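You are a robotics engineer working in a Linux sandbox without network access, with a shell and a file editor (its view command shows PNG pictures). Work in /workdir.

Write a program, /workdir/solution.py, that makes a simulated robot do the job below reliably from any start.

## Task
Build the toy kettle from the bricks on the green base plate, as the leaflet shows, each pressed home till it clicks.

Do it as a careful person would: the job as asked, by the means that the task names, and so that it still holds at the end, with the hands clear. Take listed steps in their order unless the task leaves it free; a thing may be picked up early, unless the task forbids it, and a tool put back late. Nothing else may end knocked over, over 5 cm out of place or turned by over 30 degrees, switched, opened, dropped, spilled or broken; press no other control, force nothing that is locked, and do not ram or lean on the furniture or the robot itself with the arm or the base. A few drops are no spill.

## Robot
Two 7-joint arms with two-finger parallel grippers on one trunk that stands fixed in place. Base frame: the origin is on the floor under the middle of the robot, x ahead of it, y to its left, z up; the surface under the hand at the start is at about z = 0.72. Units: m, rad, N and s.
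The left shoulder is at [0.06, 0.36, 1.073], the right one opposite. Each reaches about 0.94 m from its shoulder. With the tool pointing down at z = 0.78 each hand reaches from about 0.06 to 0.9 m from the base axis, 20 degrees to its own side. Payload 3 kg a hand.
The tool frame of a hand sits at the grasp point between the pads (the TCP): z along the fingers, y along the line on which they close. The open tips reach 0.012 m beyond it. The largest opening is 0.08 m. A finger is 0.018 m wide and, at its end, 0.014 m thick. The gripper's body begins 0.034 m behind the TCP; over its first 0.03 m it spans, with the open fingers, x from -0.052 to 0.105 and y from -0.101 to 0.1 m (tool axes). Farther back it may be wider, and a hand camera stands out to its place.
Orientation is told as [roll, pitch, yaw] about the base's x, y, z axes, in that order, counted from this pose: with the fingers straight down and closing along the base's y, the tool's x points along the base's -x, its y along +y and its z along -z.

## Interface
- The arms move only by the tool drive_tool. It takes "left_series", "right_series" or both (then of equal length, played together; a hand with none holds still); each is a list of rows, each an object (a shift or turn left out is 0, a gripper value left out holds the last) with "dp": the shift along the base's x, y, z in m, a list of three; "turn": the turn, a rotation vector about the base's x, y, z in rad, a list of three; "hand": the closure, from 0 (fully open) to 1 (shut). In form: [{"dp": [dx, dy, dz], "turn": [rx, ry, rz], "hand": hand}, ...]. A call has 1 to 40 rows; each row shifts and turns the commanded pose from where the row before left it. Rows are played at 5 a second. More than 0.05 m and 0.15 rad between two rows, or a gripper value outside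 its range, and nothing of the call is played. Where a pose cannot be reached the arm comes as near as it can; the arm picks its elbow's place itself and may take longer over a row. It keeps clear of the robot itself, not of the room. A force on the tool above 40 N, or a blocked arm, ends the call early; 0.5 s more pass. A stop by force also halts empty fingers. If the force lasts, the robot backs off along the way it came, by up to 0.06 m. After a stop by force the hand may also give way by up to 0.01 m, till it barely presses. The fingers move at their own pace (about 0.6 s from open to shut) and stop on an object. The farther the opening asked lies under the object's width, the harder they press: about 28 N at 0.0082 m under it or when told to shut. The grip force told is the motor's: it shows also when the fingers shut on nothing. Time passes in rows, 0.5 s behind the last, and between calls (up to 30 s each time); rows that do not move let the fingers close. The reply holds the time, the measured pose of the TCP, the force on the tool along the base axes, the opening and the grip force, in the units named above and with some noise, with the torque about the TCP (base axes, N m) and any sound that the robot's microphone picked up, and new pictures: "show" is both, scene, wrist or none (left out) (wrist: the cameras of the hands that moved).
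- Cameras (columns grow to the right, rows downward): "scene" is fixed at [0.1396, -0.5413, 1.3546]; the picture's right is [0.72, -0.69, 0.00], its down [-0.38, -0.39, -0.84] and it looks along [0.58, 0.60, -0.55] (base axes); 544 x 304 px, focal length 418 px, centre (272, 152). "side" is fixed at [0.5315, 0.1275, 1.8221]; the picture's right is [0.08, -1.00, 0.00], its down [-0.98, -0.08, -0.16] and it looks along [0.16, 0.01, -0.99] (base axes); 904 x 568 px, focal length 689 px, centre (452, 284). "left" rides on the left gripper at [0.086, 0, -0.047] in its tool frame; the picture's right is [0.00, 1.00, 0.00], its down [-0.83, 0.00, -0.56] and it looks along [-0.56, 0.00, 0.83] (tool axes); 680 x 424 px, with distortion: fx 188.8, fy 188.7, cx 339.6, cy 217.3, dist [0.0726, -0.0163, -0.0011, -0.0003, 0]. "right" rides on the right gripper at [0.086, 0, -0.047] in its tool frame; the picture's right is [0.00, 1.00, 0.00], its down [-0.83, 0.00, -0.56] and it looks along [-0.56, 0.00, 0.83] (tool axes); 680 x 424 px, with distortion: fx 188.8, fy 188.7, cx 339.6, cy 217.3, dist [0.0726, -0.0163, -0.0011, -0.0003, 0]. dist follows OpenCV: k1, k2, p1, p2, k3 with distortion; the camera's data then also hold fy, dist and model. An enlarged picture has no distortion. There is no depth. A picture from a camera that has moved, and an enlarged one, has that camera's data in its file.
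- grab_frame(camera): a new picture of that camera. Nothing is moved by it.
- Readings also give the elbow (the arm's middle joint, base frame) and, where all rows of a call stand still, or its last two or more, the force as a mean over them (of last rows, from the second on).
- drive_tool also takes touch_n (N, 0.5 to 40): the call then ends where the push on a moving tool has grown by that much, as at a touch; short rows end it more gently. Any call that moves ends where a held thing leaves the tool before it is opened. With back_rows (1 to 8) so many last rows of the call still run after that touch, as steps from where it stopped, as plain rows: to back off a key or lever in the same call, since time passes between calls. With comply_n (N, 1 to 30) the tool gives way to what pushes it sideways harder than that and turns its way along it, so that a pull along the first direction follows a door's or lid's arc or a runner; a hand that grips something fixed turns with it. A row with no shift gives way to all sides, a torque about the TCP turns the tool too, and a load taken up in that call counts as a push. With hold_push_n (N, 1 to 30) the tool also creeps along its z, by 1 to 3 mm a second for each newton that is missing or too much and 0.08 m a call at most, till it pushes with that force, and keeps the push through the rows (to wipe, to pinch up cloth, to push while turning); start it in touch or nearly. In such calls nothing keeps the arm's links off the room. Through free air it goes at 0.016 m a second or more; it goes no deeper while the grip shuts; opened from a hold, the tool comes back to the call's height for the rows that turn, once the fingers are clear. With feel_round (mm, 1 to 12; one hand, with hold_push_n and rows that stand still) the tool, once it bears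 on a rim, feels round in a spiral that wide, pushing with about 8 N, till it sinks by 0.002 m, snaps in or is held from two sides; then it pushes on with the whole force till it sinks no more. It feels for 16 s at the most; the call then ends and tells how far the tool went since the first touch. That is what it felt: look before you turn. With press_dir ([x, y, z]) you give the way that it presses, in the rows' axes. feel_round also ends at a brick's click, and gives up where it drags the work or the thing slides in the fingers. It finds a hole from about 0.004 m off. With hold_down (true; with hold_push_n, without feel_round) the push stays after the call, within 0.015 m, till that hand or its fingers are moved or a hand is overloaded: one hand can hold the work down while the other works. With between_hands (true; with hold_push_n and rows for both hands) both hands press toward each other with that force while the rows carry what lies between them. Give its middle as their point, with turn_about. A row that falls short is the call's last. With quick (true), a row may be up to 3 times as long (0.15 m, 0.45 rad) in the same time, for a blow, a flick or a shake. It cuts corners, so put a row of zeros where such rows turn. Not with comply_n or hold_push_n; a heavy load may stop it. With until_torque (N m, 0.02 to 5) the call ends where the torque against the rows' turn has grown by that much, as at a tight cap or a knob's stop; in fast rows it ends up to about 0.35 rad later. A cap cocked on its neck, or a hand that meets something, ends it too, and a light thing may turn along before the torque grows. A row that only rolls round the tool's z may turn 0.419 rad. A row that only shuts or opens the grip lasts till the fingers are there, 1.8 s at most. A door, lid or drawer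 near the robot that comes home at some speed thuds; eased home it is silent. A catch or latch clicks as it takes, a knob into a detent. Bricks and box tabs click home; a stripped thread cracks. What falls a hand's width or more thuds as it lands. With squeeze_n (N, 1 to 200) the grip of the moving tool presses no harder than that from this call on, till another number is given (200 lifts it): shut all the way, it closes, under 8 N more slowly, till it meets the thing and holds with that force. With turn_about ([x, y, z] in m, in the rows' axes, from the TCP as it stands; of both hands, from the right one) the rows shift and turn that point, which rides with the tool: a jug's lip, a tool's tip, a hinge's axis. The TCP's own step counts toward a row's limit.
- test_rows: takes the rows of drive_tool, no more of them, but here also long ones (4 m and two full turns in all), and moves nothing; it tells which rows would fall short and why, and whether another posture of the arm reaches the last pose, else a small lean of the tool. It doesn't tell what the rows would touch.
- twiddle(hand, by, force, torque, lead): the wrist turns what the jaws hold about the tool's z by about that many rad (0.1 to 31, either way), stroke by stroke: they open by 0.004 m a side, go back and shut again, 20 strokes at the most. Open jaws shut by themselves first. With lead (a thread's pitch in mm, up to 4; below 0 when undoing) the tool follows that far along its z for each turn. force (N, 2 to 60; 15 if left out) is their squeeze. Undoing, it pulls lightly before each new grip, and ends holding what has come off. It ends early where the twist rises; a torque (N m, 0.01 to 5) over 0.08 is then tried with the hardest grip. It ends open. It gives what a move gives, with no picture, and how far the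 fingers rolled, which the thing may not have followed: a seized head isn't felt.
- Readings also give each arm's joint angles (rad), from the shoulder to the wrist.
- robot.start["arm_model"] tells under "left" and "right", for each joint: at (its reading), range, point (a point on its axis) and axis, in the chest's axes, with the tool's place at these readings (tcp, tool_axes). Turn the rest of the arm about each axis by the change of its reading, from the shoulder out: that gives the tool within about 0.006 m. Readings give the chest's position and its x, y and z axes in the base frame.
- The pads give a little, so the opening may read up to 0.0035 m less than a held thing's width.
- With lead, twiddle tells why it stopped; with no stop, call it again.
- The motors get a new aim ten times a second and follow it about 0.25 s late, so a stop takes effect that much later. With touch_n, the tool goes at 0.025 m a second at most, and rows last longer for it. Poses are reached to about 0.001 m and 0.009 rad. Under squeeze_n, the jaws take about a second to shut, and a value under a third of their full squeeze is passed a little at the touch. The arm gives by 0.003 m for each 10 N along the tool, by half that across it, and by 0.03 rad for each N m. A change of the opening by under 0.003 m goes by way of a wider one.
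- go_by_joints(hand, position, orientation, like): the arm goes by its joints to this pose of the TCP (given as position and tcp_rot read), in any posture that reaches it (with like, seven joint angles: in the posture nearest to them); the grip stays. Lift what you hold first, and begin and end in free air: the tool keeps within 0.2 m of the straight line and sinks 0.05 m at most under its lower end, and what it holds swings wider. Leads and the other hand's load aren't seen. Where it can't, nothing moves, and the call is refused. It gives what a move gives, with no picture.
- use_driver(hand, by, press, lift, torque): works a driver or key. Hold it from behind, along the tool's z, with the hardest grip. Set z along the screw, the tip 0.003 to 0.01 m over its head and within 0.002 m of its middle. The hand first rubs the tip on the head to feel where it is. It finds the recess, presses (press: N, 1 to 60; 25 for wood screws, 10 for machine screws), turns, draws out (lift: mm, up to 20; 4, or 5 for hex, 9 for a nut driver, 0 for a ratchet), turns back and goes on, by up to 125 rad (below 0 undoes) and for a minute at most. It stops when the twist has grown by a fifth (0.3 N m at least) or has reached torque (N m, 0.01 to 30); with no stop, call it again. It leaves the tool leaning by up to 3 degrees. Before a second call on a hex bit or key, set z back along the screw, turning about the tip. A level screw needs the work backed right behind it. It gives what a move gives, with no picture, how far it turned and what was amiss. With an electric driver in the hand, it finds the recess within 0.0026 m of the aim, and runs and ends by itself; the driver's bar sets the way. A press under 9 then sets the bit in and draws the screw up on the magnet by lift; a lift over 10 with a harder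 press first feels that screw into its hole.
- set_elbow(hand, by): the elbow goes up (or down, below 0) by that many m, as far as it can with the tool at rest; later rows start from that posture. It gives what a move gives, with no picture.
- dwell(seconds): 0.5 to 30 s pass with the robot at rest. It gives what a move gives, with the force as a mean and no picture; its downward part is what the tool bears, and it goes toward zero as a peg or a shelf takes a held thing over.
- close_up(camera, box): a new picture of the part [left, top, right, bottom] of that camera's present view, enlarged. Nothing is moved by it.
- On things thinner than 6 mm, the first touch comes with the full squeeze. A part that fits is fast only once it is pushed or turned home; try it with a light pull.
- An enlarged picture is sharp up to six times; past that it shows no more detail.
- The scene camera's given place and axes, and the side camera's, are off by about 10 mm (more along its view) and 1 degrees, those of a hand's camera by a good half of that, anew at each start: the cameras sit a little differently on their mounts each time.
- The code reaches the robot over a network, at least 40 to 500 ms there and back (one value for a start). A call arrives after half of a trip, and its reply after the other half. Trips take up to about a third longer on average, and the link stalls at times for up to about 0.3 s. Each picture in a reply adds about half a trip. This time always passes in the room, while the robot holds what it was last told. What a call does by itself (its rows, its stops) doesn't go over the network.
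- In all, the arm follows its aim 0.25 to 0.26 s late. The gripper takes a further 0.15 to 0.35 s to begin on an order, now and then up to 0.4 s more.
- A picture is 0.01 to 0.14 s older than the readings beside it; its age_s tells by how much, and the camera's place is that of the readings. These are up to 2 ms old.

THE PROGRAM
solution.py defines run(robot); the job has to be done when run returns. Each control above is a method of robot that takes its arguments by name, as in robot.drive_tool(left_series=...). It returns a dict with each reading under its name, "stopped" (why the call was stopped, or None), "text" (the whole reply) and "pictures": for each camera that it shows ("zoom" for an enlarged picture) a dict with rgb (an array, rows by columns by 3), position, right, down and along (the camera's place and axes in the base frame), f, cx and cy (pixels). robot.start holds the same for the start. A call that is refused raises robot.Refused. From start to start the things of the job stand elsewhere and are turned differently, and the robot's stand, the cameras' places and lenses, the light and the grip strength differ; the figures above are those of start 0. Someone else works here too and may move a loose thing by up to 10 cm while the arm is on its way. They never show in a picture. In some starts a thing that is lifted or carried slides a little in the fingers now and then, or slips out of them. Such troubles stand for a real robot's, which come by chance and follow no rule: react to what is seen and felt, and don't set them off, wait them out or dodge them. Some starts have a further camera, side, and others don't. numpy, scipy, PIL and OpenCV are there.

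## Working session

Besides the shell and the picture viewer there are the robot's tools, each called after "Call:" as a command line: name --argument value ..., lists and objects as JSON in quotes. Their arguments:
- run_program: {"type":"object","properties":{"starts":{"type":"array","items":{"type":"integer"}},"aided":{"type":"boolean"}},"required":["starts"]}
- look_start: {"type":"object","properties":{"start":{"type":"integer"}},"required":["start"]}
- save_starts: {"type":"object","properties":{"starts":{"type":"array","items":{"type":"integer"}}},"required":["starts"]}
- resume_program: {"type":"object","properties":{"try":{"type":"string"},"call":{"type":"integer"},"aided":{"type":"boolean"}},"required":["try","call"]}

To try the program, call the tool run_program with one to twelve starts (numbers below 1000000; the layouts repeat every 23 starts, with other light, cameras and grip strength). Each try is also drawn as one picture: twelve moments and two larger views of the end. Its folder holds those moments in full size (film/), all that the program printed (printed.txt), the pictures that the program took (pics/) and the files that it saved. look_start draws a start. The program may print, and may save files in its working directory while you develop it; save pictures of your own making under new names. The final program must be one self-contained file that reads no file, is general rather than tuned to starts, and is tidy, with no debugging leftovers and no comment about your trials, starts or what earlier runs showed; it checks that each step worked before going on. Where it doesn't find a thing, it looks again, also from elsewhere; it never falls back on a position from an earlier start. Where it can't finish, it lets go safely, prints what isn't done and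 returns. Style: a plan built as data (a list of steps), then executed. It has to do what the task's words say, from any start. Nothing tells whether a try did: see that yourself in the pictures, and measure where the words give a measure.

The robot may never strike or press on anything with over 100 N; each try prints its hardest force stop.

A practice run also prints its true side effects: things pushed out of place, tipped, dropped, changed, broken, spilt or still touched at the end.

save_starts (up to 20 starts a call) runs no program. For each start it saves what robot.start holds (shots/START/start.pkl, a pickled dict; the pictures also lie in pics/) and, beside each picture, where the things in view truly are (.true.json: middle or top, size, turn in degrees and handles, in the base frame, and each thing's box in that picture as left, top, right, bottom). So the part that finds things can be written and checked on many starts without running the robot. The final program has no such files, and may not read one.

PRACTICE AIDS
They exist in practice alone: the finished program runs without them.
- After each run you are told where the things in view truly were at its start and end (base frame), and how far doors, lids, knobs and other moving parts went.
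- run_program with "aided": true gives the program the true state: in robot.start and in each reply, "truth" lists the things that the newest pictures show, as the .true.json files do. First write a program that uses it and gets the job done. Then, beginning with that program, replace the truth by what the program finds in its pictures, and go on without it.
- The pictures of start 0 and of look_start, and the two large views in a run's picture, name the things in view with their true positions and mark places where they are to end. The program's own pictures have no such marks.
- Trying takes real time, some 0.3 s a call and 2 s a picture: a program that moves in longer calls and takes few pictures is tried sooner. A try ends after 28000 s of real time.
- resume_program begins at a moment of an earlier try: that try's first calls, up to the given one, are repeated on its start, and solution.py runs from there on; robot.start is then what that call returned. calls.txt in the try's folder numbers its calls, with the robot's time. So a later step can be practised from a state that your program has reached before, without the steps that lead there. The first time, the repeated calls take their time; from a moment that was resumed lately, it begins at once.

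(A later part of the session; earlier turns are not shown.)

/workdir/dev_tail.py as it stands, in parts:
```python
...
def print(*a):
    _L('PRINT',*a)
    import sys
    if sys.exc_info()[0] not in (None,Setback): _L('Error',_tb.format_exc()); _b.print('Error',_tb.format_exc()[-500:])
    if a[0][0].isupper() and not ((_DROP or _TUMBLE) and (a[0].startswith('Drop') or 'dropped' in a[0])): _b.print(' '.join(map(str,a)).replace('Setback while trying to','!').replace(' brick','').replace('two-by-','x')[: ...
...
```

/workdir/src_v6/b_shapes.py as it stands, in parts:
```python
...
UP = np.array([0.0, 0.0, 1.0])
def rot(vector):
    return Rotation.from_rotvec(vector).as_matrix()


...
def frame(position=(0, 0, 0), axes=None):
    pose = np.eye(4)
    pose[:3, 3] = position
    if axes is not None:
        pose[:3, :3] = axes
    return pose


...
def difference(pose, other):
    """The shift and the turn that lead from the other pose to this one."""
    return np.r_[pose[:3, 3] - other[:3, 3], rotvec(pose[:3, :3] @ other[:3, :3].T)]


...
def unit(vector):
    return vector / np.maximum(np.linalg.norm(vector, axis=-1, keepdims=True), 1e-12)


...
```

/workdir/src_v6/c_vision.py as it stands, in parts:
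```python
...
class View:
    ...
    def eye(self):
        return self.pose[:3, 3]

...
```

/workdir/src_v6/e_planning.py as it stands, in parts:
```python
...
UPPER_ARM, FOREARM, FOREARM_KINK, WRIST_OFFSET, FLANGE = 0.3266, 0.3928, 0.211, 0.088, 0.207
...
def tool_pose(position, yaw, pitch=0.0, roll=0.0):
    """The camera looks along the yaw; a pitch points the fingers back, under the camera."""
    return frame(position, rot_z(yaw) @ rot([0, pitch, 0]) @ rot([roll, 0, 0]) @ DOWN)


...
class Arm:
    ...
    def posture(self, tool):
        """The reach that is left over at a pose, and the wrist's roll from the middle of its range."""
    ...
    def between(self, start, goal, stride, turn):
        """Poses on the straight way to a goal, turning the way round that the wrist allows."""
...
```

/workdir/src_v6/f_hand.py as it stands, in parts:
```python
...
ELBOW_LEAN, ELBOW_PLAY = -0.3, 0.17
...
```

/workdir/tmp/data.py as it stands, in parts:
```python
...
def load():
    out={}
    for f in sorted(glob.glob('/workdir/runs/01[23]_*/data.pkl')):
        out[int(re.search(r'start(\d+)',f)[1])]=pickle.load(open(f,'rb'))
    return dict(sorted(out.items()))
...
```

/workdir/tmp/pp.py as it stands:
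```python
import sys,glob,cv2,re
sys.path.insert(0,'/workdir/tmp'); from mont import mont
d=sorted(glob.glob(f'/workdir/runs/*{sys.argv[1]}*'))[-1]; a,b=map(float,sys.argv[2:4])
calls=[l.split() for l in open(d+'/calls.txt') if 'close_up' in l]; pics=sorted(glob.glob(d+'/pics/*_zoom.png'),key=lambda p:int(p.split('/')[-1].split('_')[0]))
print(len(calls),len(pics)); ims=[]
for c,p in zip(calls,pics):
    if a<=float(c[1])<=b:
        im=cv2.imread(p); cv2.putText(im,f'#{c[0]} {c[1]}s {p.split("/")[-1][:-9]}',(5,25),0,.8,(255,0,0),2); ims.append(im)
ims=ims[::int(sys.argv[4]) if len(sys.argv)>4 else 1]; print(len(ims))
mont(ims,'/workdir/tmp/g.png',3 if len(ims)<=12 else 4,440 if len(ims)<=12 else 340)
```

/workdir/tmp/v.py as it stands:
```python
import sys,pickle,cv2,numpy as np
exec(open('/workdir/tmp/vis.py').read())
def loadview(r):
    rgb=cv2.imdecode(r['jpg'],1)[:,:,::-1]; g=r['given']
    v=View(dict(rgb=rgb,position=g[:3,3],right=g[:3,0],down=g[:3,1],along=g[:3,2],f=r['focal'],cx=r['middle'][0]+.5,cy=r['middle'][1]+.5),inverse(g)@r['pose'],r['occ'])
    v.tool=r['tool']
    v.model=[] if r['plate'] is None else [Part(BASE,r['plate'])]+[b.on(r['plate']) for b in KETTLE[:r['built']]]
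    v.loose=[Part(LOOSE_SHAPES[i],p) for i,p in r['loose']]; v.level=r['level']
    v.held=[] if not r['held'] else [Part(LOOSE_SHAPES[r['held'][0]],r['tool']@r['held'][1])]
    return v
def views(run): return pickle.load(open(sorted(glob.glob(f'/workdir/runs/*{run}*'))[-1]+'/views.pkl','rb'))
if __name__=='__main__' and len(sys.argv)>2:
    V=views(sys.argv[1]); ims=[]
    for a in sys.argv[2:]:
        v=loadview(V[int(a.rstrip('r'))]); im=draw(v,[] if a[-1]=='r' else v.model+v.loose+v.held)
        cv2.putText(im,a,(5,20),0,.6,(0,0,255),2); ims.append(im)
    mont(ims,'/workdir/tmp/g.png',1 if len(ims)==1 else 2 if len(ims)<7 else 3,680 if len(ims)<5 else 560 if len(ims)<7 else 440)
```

View /workdir/tmp/g.png

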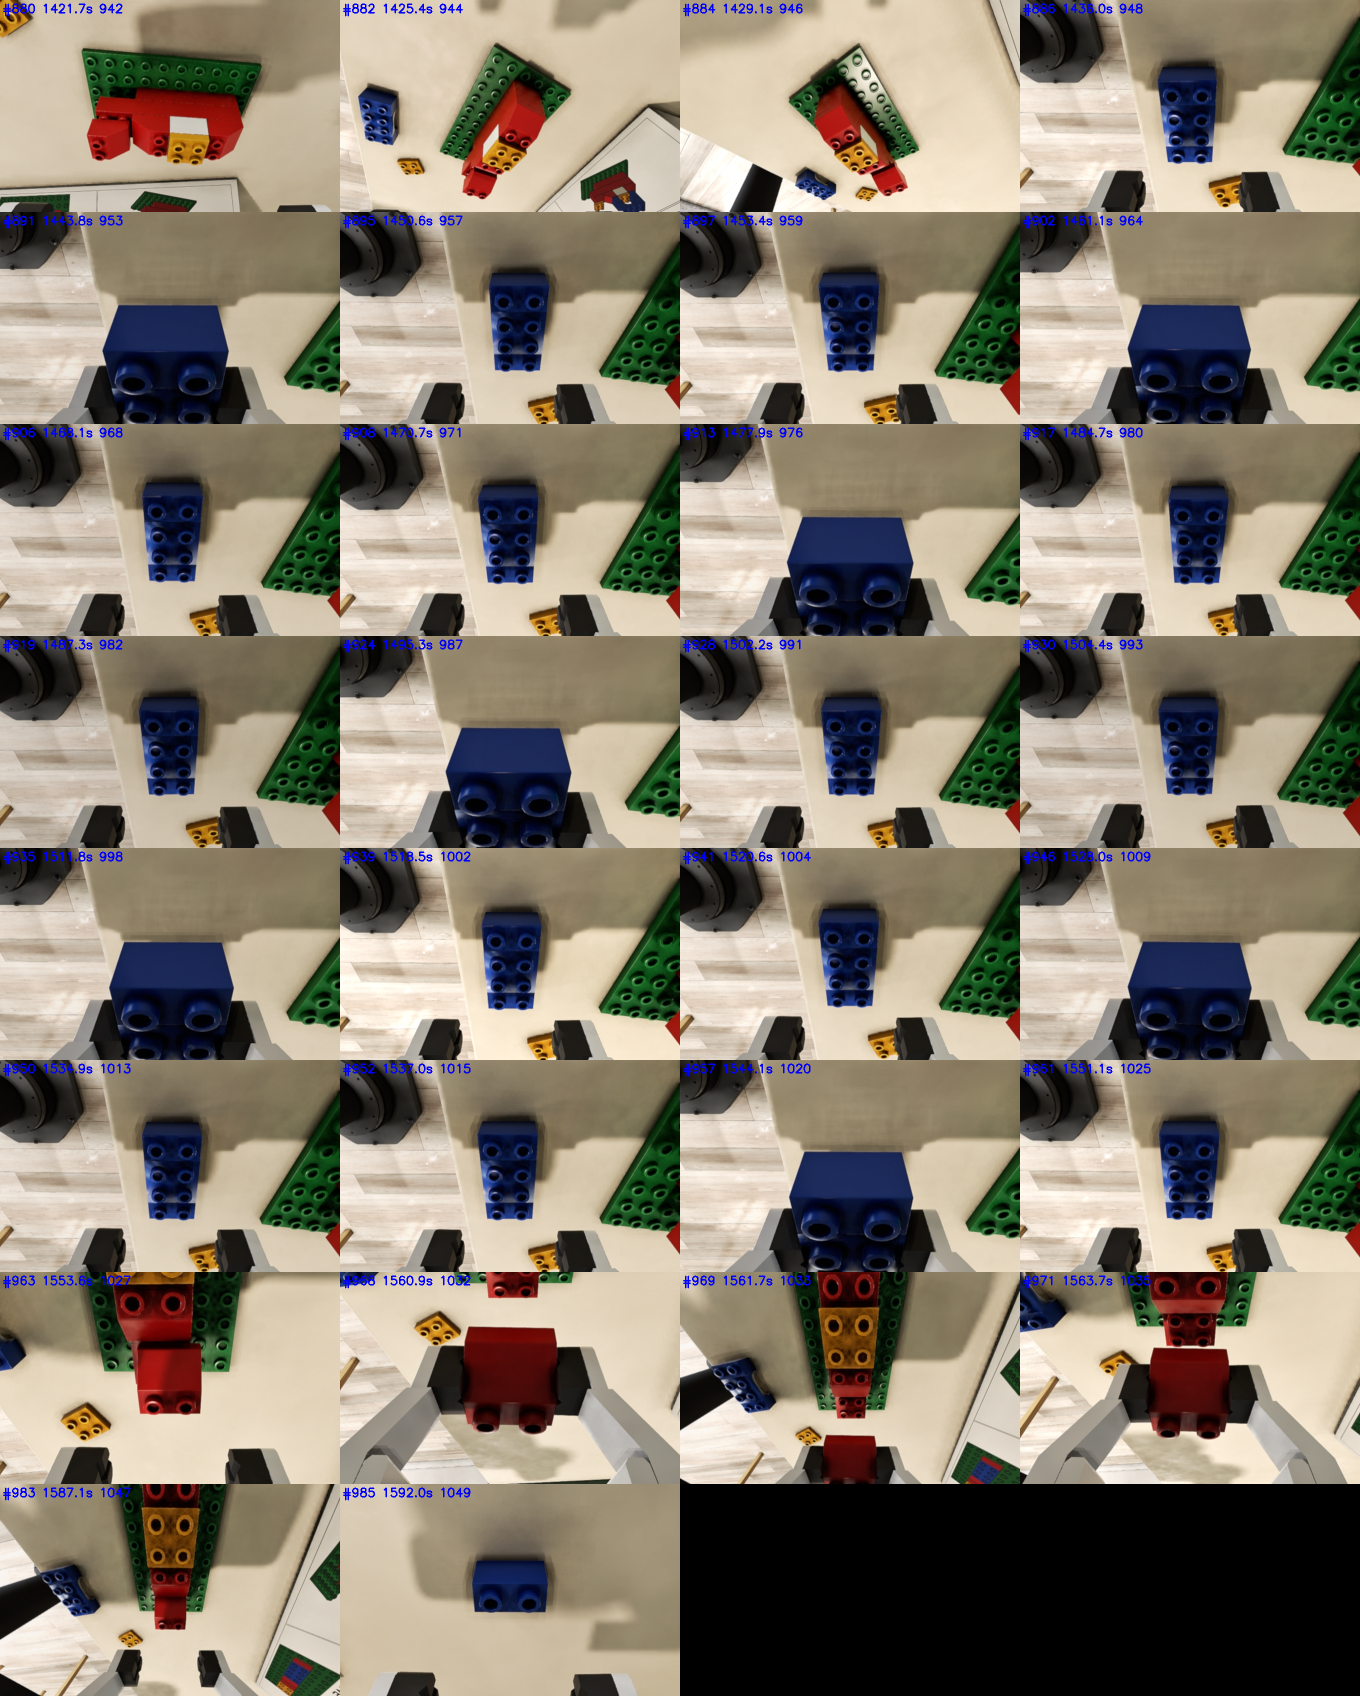

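```bash
cd /workdir && awk '$2>1255 && $2<1345 {printf "%s %s %s; ", $1,$2,substr($4,1,5)}' runs/032_start119/calls.txt; python tmp/pp.py 032_start119 1255 1335
```

```text
780 1255.1 drive; 781 1255.2 close; 782 1256.7 drive; 783 1258.5 drive; 784 1259.8 drive; 785 1266.3 drive; 786 1267.3 drive; 787 1268.8 drive; 788 1270.3 drive; 789 1271.5 drive; 790 1271.9 close; 791 1276.4 drive; 792 1276.5 close; 793 1279.2 drive; 794 1280.7 drive; 795 1282.1 drive; 796 1288.7 drive; 797 1288.8 close; 798 1289.1 close; 799 1290.9 drive; 800 1291.1 close; 801 1292.5 drive; 802 1299.0 drive; 803 1300.0 drive; 804 1301.3 drive; 805 1302.7 drive; 806 1304.0 drive; 807 1304.1 close; 808 1311.5 drive; 809 1311.6 close; 810 1313.3 drive; 811 1315.4 drive; 812 1317.4 drive; 813 1326.2 drive; 814 1328.7 drive; 815 1328.8 close; 816 1329.8 close; 817 1331.6 drive; 818 1331.7 close; 819 1333.8 drive; 820 1335.7 drive; 821 1336.9 drive; 822 1343.4 drive; 823 1344.8 drive; 510 510
11
```

View /workdir/tmp/g.png

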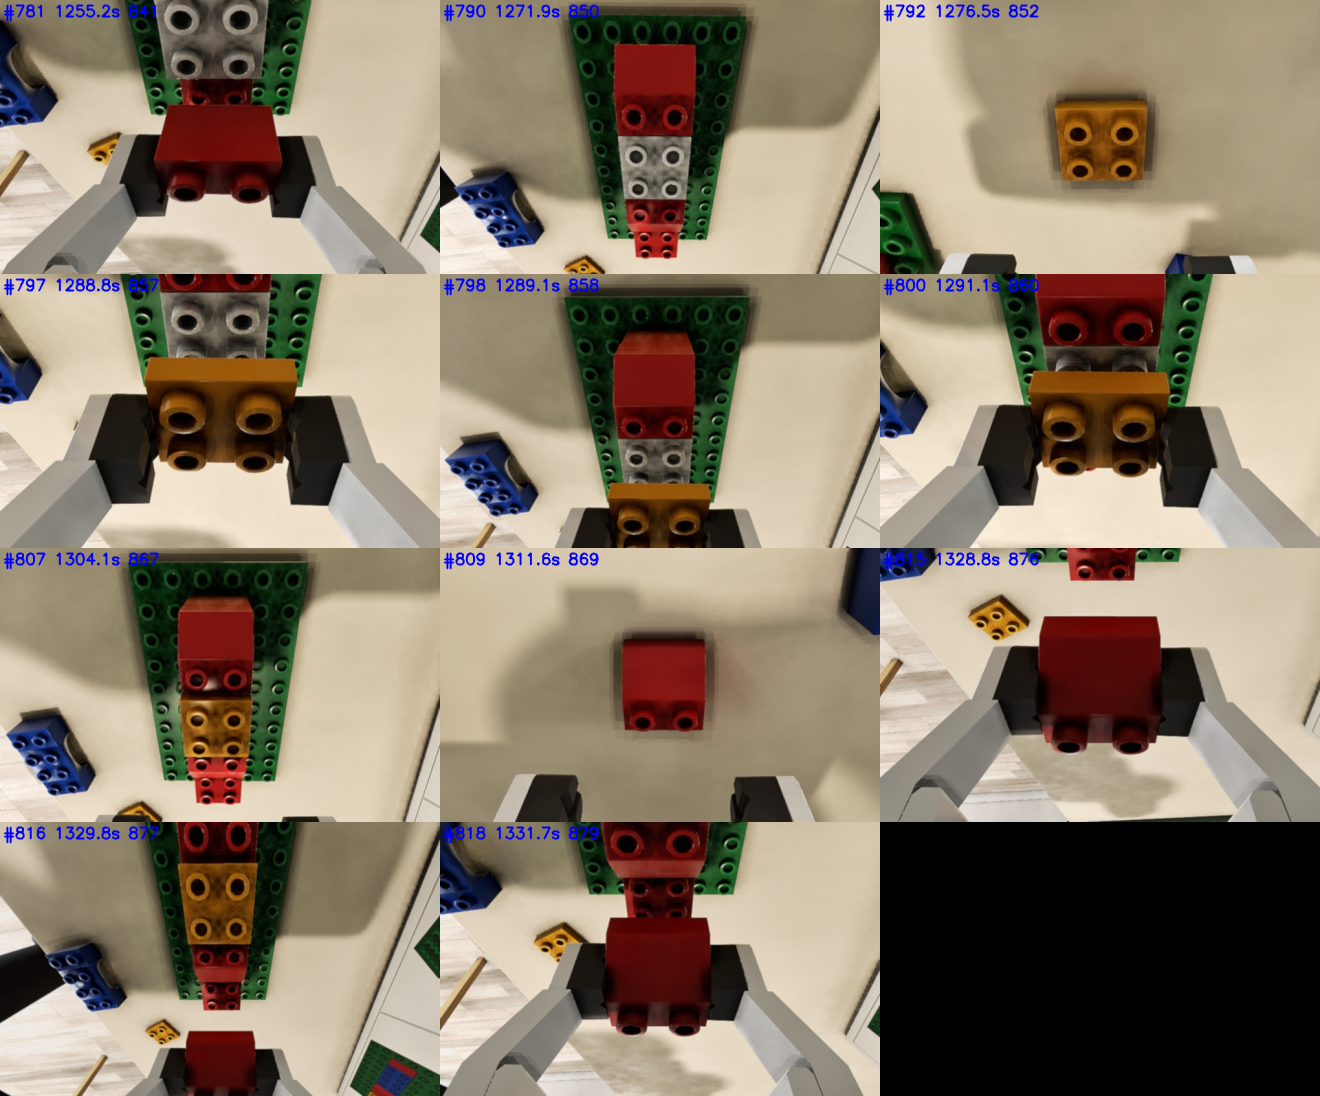

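```bash
cd /workdir && awk '$2>1340 && $2<1375 {printf "%s %s %s; ", $1,$2,substr($4,1,5)}' runs/032_start119/calls.txt; python tmp/pp.py 032_start119 1331 1372
```

```text
822 1343.4 drive; 823 1344.8 drive; 824 1346.3 drive; 825 1347.5 drive; 826 1347.7 close; 827 1348.0 close; 828 1351.1 drive; 829 1352.7 drive; 830 1354.2 drive; 831 1355.4 drive; 832 1355.6 close; 833 1357.7 drive; 834 1359.1 drive; 835 1360.8 drive; 836 1361.0 close; 837 1362.4 close; 838 1368.2 drive; 839 1368.3 close; 840 1369.5 close; 841 1372.0 drive; 842 1374.4 drive; 843 1374.6 close; 510 510
8
```

View /workdir/tmp/g.png

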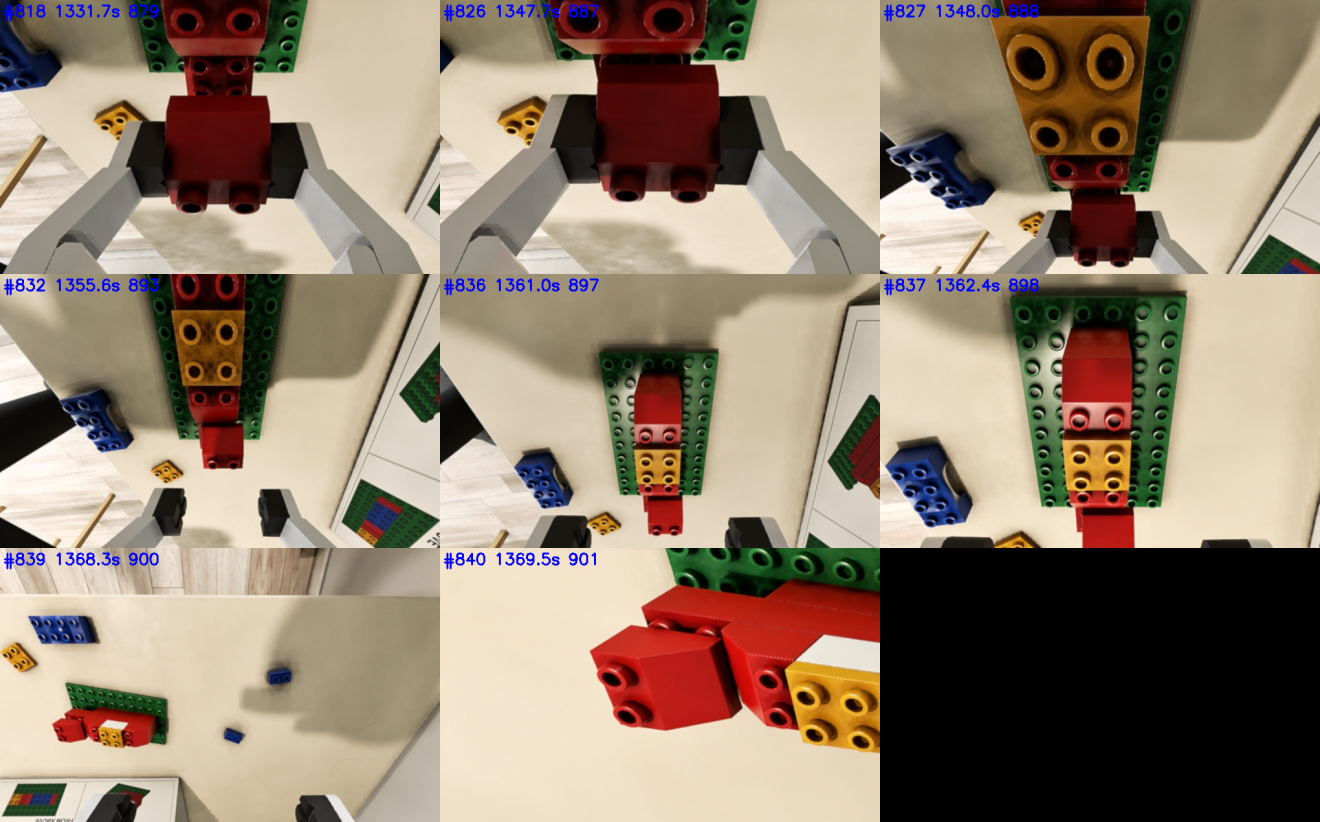

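```bash
cd /workdir && cat > tmp/t41.py <<'P'
exec(open('/workdir/tmp/v.py').read().split("if __name__")[0])
import re
rows=[]
for d in sorted(glob.glob('/workdir/runs/*03[013]_*')+glob.glob('/workdir/runs/*029_*')):
    try: L=open(d+'/log.txt').read().splitlines(); V=pickle.load(open(d+'/views.pkl','rb'))
    except Exception: continue
    last={}; seg={'l':0,'r':0}
    for l in L:
        m=re.search(r'#(\d+) +\. ([lr]) \d+ .* el([-\d.]+)/([-\d.]+)',l)
        if m: last[m[2]]=(float(m[3]),float(m[4]),int(m[1])); cur=m[2]
        if 'tuck_elbow' in l: seg['l']+=1; seg['r']+=1; last={}
        m=re.search(r'look (left|right) v(\d+)',l)
        if m and m[1][0] in last:
            s=m[1][0]; rows.append((d[-12:],s,seg[s],V[int(m[2])]['tool'],*last.pop(s)))
pickle.dump(rows,open('/workdir/tmp/elbow.pkl','wb')); print(len(rows))
P
python tmp/t41.py; cat > tmp/t42.py <<'P'
exec(open('/workdir/tmp/v.py').read().split("if __name__")[0])
rows=pickle.load(open('/workdir/tmp/elbow.pkl','rb'))
A={'l':Arm('left',np.array([.06,.36,1.073])),'r':Arm('right',np.array([.06,-.36,1.073]))}
def elbow(arm,tool,err):
    fingers=tool[:3,2]; flange=tool[:3,3]-FLANGE*fingers-arm.shoulder
    wrist=flange-WRIST_OFFSET*unit(flange-flange@fingers*fingers); span=np.linalg.norm(wrist)
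    line=unit(flange); left=unit(np.cross(UP,line))
    lean=ELBOW_LEAN+err-0.11*arm.posture(tool)[1]-0.7*arm.sign*fingers@left
    a=min((UPPER_ARM**2+span**2-FOREARM**2)/(2*span),UPPER_ARM); r=np.sqrt(UPPER_ARM**2-a*a)
    return arm.sign*a*wrist[1]/span+r*np.sin(lean)*left[1], r, lean
E=[]
for d,s,seg,tool,y,err,n in rows:
    p,r,lean=elbow(A[s],tool,err); E.append((A[s].sign*y-0.36,p,r,lean,err))
E=np.array(E); d=E[:,0]-E[:,1]; print(d.mean(),d.std(),np.percentile(d,[0,1,5,50,95,99,100]))
k=E[:,0]>0.0; print(k.sum(),np.percentile(d[k],[0,1,5,50,95,99,100])*1e3)
# drift of the error
X=[];Y=[];I=[]
def feat(arm,t):
    f=t[:3,2]; line=unit(t[:3,3]-FLANGE*f-arm.shoulder); left=unit(np.cross(UP,line)); out=np.cross(left,UP)
    return np.array([arm.posture(t)[1],arm.sign*f@left,f@out,arm.sign*np.arctan2(line[1],line[0]),arm.posture(t)[0]])
for a,b in zip(rows,rows[1:]):
    if a[:3]==b[:3] and a[1]=='l':
        fa,fb=feat(A['l'],a[3]),feat(A['l'],b[3]); X.append(fb-fa); Y.append(b[5]-a[5]); I.append((b[0],b[6],fa,fb,a[5],b[5],elbow(A['l'],b[3],a[5])[0],b[4]-.36))
X=np.array(X);Y=np.array(Y); c=np.linalg.lstsq(X,Y,rcond=None)[0]; print(len(Y),Y.std(),c,(Y-X@c).std())
D=np.array([(i[7]-i[6]) for i in I]); K=np.array([i[7]>0 for i in I]); print('pred err mm',np.percentile(D,[0,1,5,50,95,99,100])*1e3,np.percentile(D[K],[0,1,5,50,95,99,100])*1e3)
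for j in np.argsort(-D*K)[:12]: print(*I[j])
P
python tmp/t42.py
```

```text
2812
-0.0014028802214165503 0.011267381284101142 [-0.07 -0.04 -0.02 -0.    0.01  0.04  0.09]
51 [-67.93 -55.54 -38.54  -0.51   8.76  11.19  11.57]
1829 0.10403260111868862 [-0.05 -0.45  0.12 -0.21  0.51] 0.0691925466203955
pred err mm [-119.94  -43.48  -25.25   -2.75   23.82   49.55   89.26] [-59.53 -56.66 -47.5   -1.55  32.55  37.13  37.7 ]
/030_start96 116 [-2.5  -0.04  0.34  0.14  0.03] [-2.47 -0.03  0.34  0.11  0.1 ] -0.19 -0.03 -0.007701532122912559 0.030000000000000027
/029_start61 268 [-0.52  0.73 -0.11 -0.54  0.18] [-0.76  0.    0.01  0.02  0.1 ] 0.04 0.25 -0.02612068244928206 0.010000000000000009
/029_start64 186 [-0.54  0.69 -0.1  -0.54  0.19] [-2.46 -0.01  0.01 -0.27  0.2 ] 0.17 0.35 -0.021663416906171636 0.010000000000000009
031_start114 223 [ 0.02 -0.   -0.   -0.38  0.05] [-2.6  -0.1   0.69  0.05  0.02] -0.05 0.27 0.009376431132667166 0.040000000000000036
031_start100 105 [-2.42 -0.02  0.34  0.05  0.02] [-2.49 -0.05  0.34  0.11  0.11] -0.11 -0.04 0.008187960306035968 0.030000000000000027
/030_start97 172 [-2.51 -0.06  0.47  0.12  0.14] [-2.51 -0.06  0.47  0.12  0.15] 0.17 0.2 0.0670809156564049 0.08000000000000002
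031_start100 109 [-2.49 -0.05  0.34  0.11  0.11] [-2.48 -0.04  0.34  0.11  0.12] -0.04 0.01 0.020090748690143143 0.030000000000000027
/030_start89 133 [ 1.02 -0.    0.    0.16  0.05] [ 1.02 -0.    0.    0.16  0.05] 0.14 0.17 0.01015187582654161 0.020000000000000018
033_start120 118 [-2.6  -0.1   0.58  0.16  0.13] [-2.59 -0.1   0.58  0.17  0.13] 0.11 0.12 0.07027881066086202 0.08000000000000002
/030_start96 120 [-2.47 -0.03  0.34  0.11  0.1 ] [-2.47 -0.03  0.34  0.11  0.11] -0.03 -0.02 0.02069600816665986 0.030000000000000027
/030_start89 129 [1.09 0.01 0.   0.06 0.06] [ 1.02 -0.    0.    0.16  0.05] 0.15 0.14 0.012349106655923904 0.020000000000000018
033_start110 122 [-0.51 -0.    0.    0.12  0.05] [-0.51 -0.    0.    0.12  0.05] 0.31 0.33 0.04356104008950705 0.04999999999999999
```

```bash
cd /workdir && cat > tmp/kin.py <<'P'
exec(open('/workdir/tmp/v.py').read().split("if __name__")[0])
S=pickle.load(open('/workdir/shots/0/start.pkl','rb')); M=S['arm_model']['left']
if __name__=='__main__' and len(sys.argv)>1 and sys.argv[1]=='show': print(M)
P
python tmp/kin.py show; grep -h "el\[" runs/*015_start0/log.txt | head -3 | cut -c1-250
```

```text
{'at': [0.09372, -0.27646, 0.13125, 2.67158, 0.05271, 0.74491, 0.18117], 'range': [[-2.86234, 2.86234], [-1.72788, 1.72788], [-2.86234, 2.86234], [0.10472, 3.03687], [-2.86234, 2.86234], [-0.57596, 3.12414], [-3.64774, 2.07694]], 'point': [[0.06, 0.36, 0.0], [0.06, 0.36, 0.0], [-0.0259, 0.3681, 0.304], [0.0515, 0.35, 0.3263], [0.3663, 0.2879, 0.0999], [0.3663, 0.2879, 0.0999], [0.4529, 0.272, -0.0071]], 'axis': [[0.0, 0.0, -1.0], [0.0936, 0.9956, 0.0], [0.2717, -0.0255, -0.962], [0.218, 0.9753, 0.0357], [-0.6668, 0.1222, 0.7352], [0.1802, 0.9836, -0.0001], [0.0001, 0.0, 1.0]], 'slides': [False, False, False, False, False, False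, False], 'tcp': [0.4529, 0.272, -0.1071], 'tool_axes': [[-1.0, 0.0, 0.0001], [0.0, 1.0, 0.0], [-0.0001, 0.0, -1.0]]}
   2.8 #1   . r 10  [ 519.7 -401.2  969.6] err [-0.3 -1.2 -0.4] [0. 0. 0.] F [-0.4, 0.3, 0.0] o79.7 el[ 0.11 -0.37  1.4 ] q[ 0.05 -0.11 -0.14  2.48 -0.02  0.77 -0.07] 
   5.2 #2   . l 8  [679.5 299.7 969.8] err [-0.5 -0.3 -0.2] [0. 0. 0.] F [-0.2, -0.4, 0.6] o80.0 el[0.24 0.35 1.35] q[ 0.03  0.33  0.07  1.9  -0.03  0.92  0.12] 
   8.7 #4   . l 7  [519.9 400.5 969.4] err [-0.1  0.5 -0.6] [0. 0. 0.] F [0.0, 0.7, 0.0] o80.0 el[0.11 0.36 1.4 ] q[-0.08 -0.11 -0.01  2.48  0.    0.77 -0.09] 
```

```bash
cd /workdir && cat > tmp/kin.py <<'P'
exec(open('/workdir/tmp/v.py').read().split("if __name__")[0])
S=pickle.load(open('/workdir/shots/0/start.pkl','rb')); M=S['arm_model']['left']
AT=np.array(M['at']); PT=np.array(M['point'])+[0,0,1.073]; AX=unit(np.array(M['axis'])); RG=np.array(M['range'])
T0=frame(np.array(M['tcp'])+[0,0,1.073],Rotation.from_matrix(np.array(M['tool_axes']).T).as_matrix())
ARM=Arm('left',np.array([.06,.36,1.073]))
def fk(q):
    R=np.eye(3); t=np.zeros(3); P=[];Ax=[]; Rs=rot(AX*(q-AT)[:,None])
    for i in range(7):
        P.append(R@PT[i]+t); Ax.append(R@AX[i]); t=R@(PT[i]-Rs[i]@PT[i])+t; R=R@Rs[i]
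    T=frame(t,R)@T0; P=np.array(P); Ax=np.array(Ax)
    return T,np.vstack([np.cross(Ax,T[:3,3]-P).T,Ax.T]),P[3]
def step(q,goal,W=np.ones(7),n=2,pull=None):
    for k in range(n):
        T,J,_=fk(q); e=difference(goal,T); Jw=J*W; Ji=W[:,None]*(Jw.T@np.linalg.inv(Jw@Jw.T+1e-5*np.eye(6)))
        q=q+Ji@e
        if pull is not None and k==0: q=q+(np.eye(7)-Ji@J)@pull(q)
    return q
def go(q,goal,**k):
    for t in ARM.between(fk(q)[0],goal,0.015,0.06): q=step(q,t,**k)
    return q
def old_err(q):
    T,_,e=fk(q); tool=T
    line = unit(tool[:3, 3] - FLANGE * tool[:3, 2] - ARM.shoulder); left = unit(np.cross(UP, line))
    lean = np.arctan2((e - ARM.shoulder) @ left, (e - ARM.shoulder) @ np.cross(line, left))
    return lean + 0.11 * ARM.posture(tool)[1] + 0.7 * tool[:3, 2] @ left+0.3
def with_err(q,err,f=old_err):
    T=fk(q)[0]
    for _ in range(12):
        n=np.linalg.svd(fk(q)[1])[2][-1]; g=(f(q+1e-3*n)-f(q))/1e-3; d=np.clip((err-f(q))/g,-.3,.3)
        q=step(q+d*n,T)
        if abs(d)<2e-3: break
    return q
Q0=go(AT,tool_pose([.68,.3,.97],0))
P
cat > tmp/t43.py <<'P'
exec(open('/workdir/tmp/kin.py').read())
rows=pickle.load(open('/workdir/tmp/elbow.pkl','rb'))
pairs=[(a,b) for a,b in zip(rows,rows[1:]) if a[:3]==b[:3] and a[1]=='l' and np.linalg.norm(difference(a[3],b[3]))>0.3]
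print(len(pairs)); rng=np.random.default_rng(0); out=[]
for i in rng.permutation(len(pairs))[:150]:
    a,b=pairs[i]; q=with_err(go(Q0,a[3]),a[5]); y0=fk(q)[2][1]; q2=go(q,b[3])
    out.append((y0-a[4],old_err(q2)-b[5],a[5]-b[5],fk(q2)[2][1]-b[4]))
out=np.array(out); print(out.mean(0)*1e3,out.std(0)*1e3,np.abs(out).max(0)*1e3)
P
time python tmp/t43.py
```

```text
865
[ 0.81  9.14 21.4   1.01] [ 10.45 121.95 144.48   9.71] [ 53.89 787.31 680.    40.59]
real	0m4.316s
user	0m4.191s
sys	0m0.064s
```

```bash
cd /workdir && python - <<'P'
import pickle
for i in range(0,23,2):
    S=pickle.load(open(f'/workdir/shots/{i}/start.pkl','rb')); print(i,S['chest position'],S['chest axes'][0],S['left_elbow'],S['left_position'])
P
cat > tmp/t43.py <<'P'
exec(open('/workdir/tmp/kin.py').read())
rows=pickle.load(open('/workdir/tmp/elbow.pkl','rb'))
pairs=[(a,b) for a,b in zip(rows,rows[1:]) if a[:3]==b[:3] and a[1]=='l' and np.linalg.norm(difference(a[3],b[3]))>0.3]
print(len(pairs)); rng=np.random.default_rng(0); out=[]
for i in rng.permutation(len(pairs))[:150]:
    a,b=pairs[i]; q=with_err(go(Q0,a[3]),a[5]); y0=fk(q)[2][1]; q2=go(q,b[3])
    out.append((y0-a[4],old_err(q2)-b[5],a[5]-b[5],fk(q2)[2][1]-b[4]))
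    if abs(out[-1][0])>0.015 or abs(out[-1][1])>0.2: print(a[0],a[6],b[6],np.array(out[-1])*1e3,ARM.posture(a[3]),ARM.posture(b[3]),a[3][:3,2],b[3][:3,2],a[5],b[5])
out=np.array(out); print(np.median(np.abs(out),axis=0)*1e3,out.std(0)*1e3,np.abs(out).max(0)*1e3)
P
python tmp/t43.py | sed 's/np.float64//g' | sed -E 's/([0-9]\.[0-9]{3})[0-9]+/\1/g' | cut -c1-200
```

```text
0 [0.0, 0.0, 1.073] [1.0, 0.0, 0.0] [0.0494, 0.351, 1.3977] [0.4529, 0.272, 0.9659]
2 [-0.0001, 0.0002, 1.0731] [1.0, 0.0, 0.0] [0.0068, 0.3572, 1.3939] [0.4497, 0.2983, 1.0283]
4 [0.0001, 0.0001, 1.0729] [1.0, 0.0, 0.0] [0.1228, 0.3579, 1.3947] [0.5723, 0.3485, 1.0334]
6 [0.0001, 0.0, 1.073] [1.0, 0.0, 0.0] [0.0387, 0.3543, 1.3967] [0.4864, 0.3353, 1.0371]
8 [-0.0001, -0.0, 1.0731] [1.0, 0.0, 0.0] [-0.0231, 0.3645, 1.3883] [0.4267, 0.345, 1.0252]
10 [0.0001, -0.0001, 1.0729] [1.0, 0.0, 0.0] [-0.0004, 0.3502, 1.3949] [0.4344, 0.3629, 1.0067]
12 [0.0001, -0.0, 1.073] [1.0, 0.0, 0.0] [-0.0016, 0.3539, 1.3916] [0.4545, 0.3773, 1.0469]
14 [0.0001, -0.0001, 1.073] [1.0, 0.0, 0.0] [0.09, 0.3532, 1.3971] [0.5356, 0.3116, 1.0375]
16 [0.0, -0.0001, 1.0731] [1.0, 0.0, 0.0] [0.0699, 0.3569, 1.3987] [0.4997, 0.3421, 0.996]
18 [-0.0001, 0.0003, 1.073] [1.0, 0.0, 0.0] [-0.003, 0.36, 1.3928] [0.4344, 0.292, 1.0131]
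20 [-0.0001, -0.0, 1.0732] [1.0, 0.0, 0.0] [0.0836, 0.3484, 1.3977] [0.5048, 0.2742, 0.9974]
22 [-0.0, 0.0001, 1.0731] [1.0, 0.0, 0.0] [0.0706, 0.3586, 1.3977] [0.4742, 0.372, 0.9577]
865
/029_start62 323 328 [ 30.09 701.41 500.    18.72] ((0.085), (-1.531)) ((0.144), (-0.653)) [-0.32 -0.13 -0.94] [ 0.49  0.49 -0.72] -0.02 -0.52
/029_start63 194 196 [ 28.97 -78.95 -10.    33.28] ((0.170), (-1.338)) ((0.155), (-1.509)) [-0.14 -0.14 -0.98] [-0.38 -0.24 -0.89] -0.06 -0.05
/029_start64 28 30 [-19.31 -71.3   90.   -10.32] ((0.270), (0.986)) ((0.173), (0.875)) [ 0.5   0.   -0.87] [-0.  0. -1.] 0.16 0.07
/029_start62 313 315 [ -20.48  -42.99 -180.    -18.37] ((0.120), (2.505)) ((0.232), (1.295)) [ 0.1   0.18 -0.98] [ 0.2  -0.02 -0.98] -0.05 0.13
/029_start63 330 332 [ 35.6  118.28  50.    32.79] ((0.193), (-0.631)) ((0.079), (-1.692)) [ 0.07 -0.19 -0.98] [-0.14 -0.14 -0.98] 0.06 0.01
/029_start60 193 198 [ 53.89 787.31 580.    37.6 ] ((0.261), (-0.530)) ((0.133), (-0.445)) [ 0.07 -0.33 -0.94] [ 0.26  0.64 -0.72] 0.15 -0.43
/029_start60 396 398 [36.58 94.08 20.   29.6 ] ((0.166), (-0.547)) ((0.048), (-1.609)) [ 0.07 -0.2  -0.98] [-0.15 -0.15 -0.98] 0.06 0.04
/029_start60 311 313 [ 20.2    0.28 -40.    16.26] ((0.135), (-0.238)) ((0.041), (-1.353)) [ 0.07 -0.19 -0.98] [-0.15 -0.15 -0.98] 0.07 0.11
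/029_start62 163 165 [ 23.77  26.87 -10.    21.84] ((0.127), (-1.596)) ((0.132), (-2.012)) [-0.15 -0.15 -0.98] [-0.32 -0.09 -0.94] -0.1 -0.09
/029_start63 263 265 [ 23.29 344.57 330.    15.44] ((0.103), (-1.506)) ((0.151), (2.613)) [-0.15 -0.14 -0.98] [ 0.01  0.34 -0.94] 0.02 -0.31
/029_start61 224 226 [ 31.45  89.76 -10.    19.93] ((0.134), (-0.630)) ((0.043), (-1.690)) [ 0.07 -0.2  -0.98] [-0.14 -0.15 -0.98] 0.1 0.11
/029_start66 323 328 [-33.23 359.6  230.   -19.12] ((0.146), (1.909)) ((0.096), (-0.481)) [ 0.35  0.27 -0.9 ] [ 0.36  0.86 -0.37] -0.29 -0.52
/029_start65 259 264 [-20.9  376.72 330.   -12.81] ((0.202), (1.203)) ((0.155), (-0.507)) [ 0.33  0.09 -0.94] [-0.    0.7  -0.72] -0.08 -0.41
/029_start65 28 30 [ -17.11 -121.97   40.    -24.99] ((0.264), (1.042)) ((0.176), (0.878)) [ 0.5   0.01 -0.87] [ 0. -0. -1.] 0.14 0.1
/029_start64 12 14 [  -1.03 -249.24  -50.      4.42] ((0.054), (-1.287)) ((0.044), (-0.355)) [ 0. -0. -1.] [-0.24 -0.34 -0.91] 0.17 0.22
/029_start63 326 328 [ -26.01 -120.49 -190.    -27.44] ((0.216), (1.993)) ((0.280), (0.660)) [ 0.1   0.18 -0.98] [ 0.21 -0.01 -0.98] -0.06 0.13
/029_start63 192 194 [ 28.5   50.87 120.    40.59] ((0.294), (-0.232)) ((0.170), (-1.338)) [ 0.07 -0.2  -0.98] [-0.14 -0.14 -0.98] 0.06 -0.06
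/029_start62 252 254 [ -15.66  -54.05 -150.    -13.53] ((0.052), (2.369)) ((0.151), (1.135)) [ 0.1   0.18 -0.98] [ 0.21 -0.02 -0.98] -0.1 0.05
/029_start61 78 80 [ -18.65 -149.28 -200.    -31.35] ((0.150), (1.977)) ((0.210), (0.659)) [ 0.1   0.18 -0.98] [ 0.21 -0.02 -0.98] -0.15 0.05
/029_start60 400 405 [-20.64 530.19 680.   -10.24] ((0.203), (1.301)) ((0.165), (-0.599)) [ 0.32  0.1  -0.94] [ 0.36  0.87 -0.34] -0.09 -0.77
[ 2.97 18.98 70.    3.86] [ 10.45 121.95 144.48   9.71] [ 53.89 787.31 680.    40.59]
```

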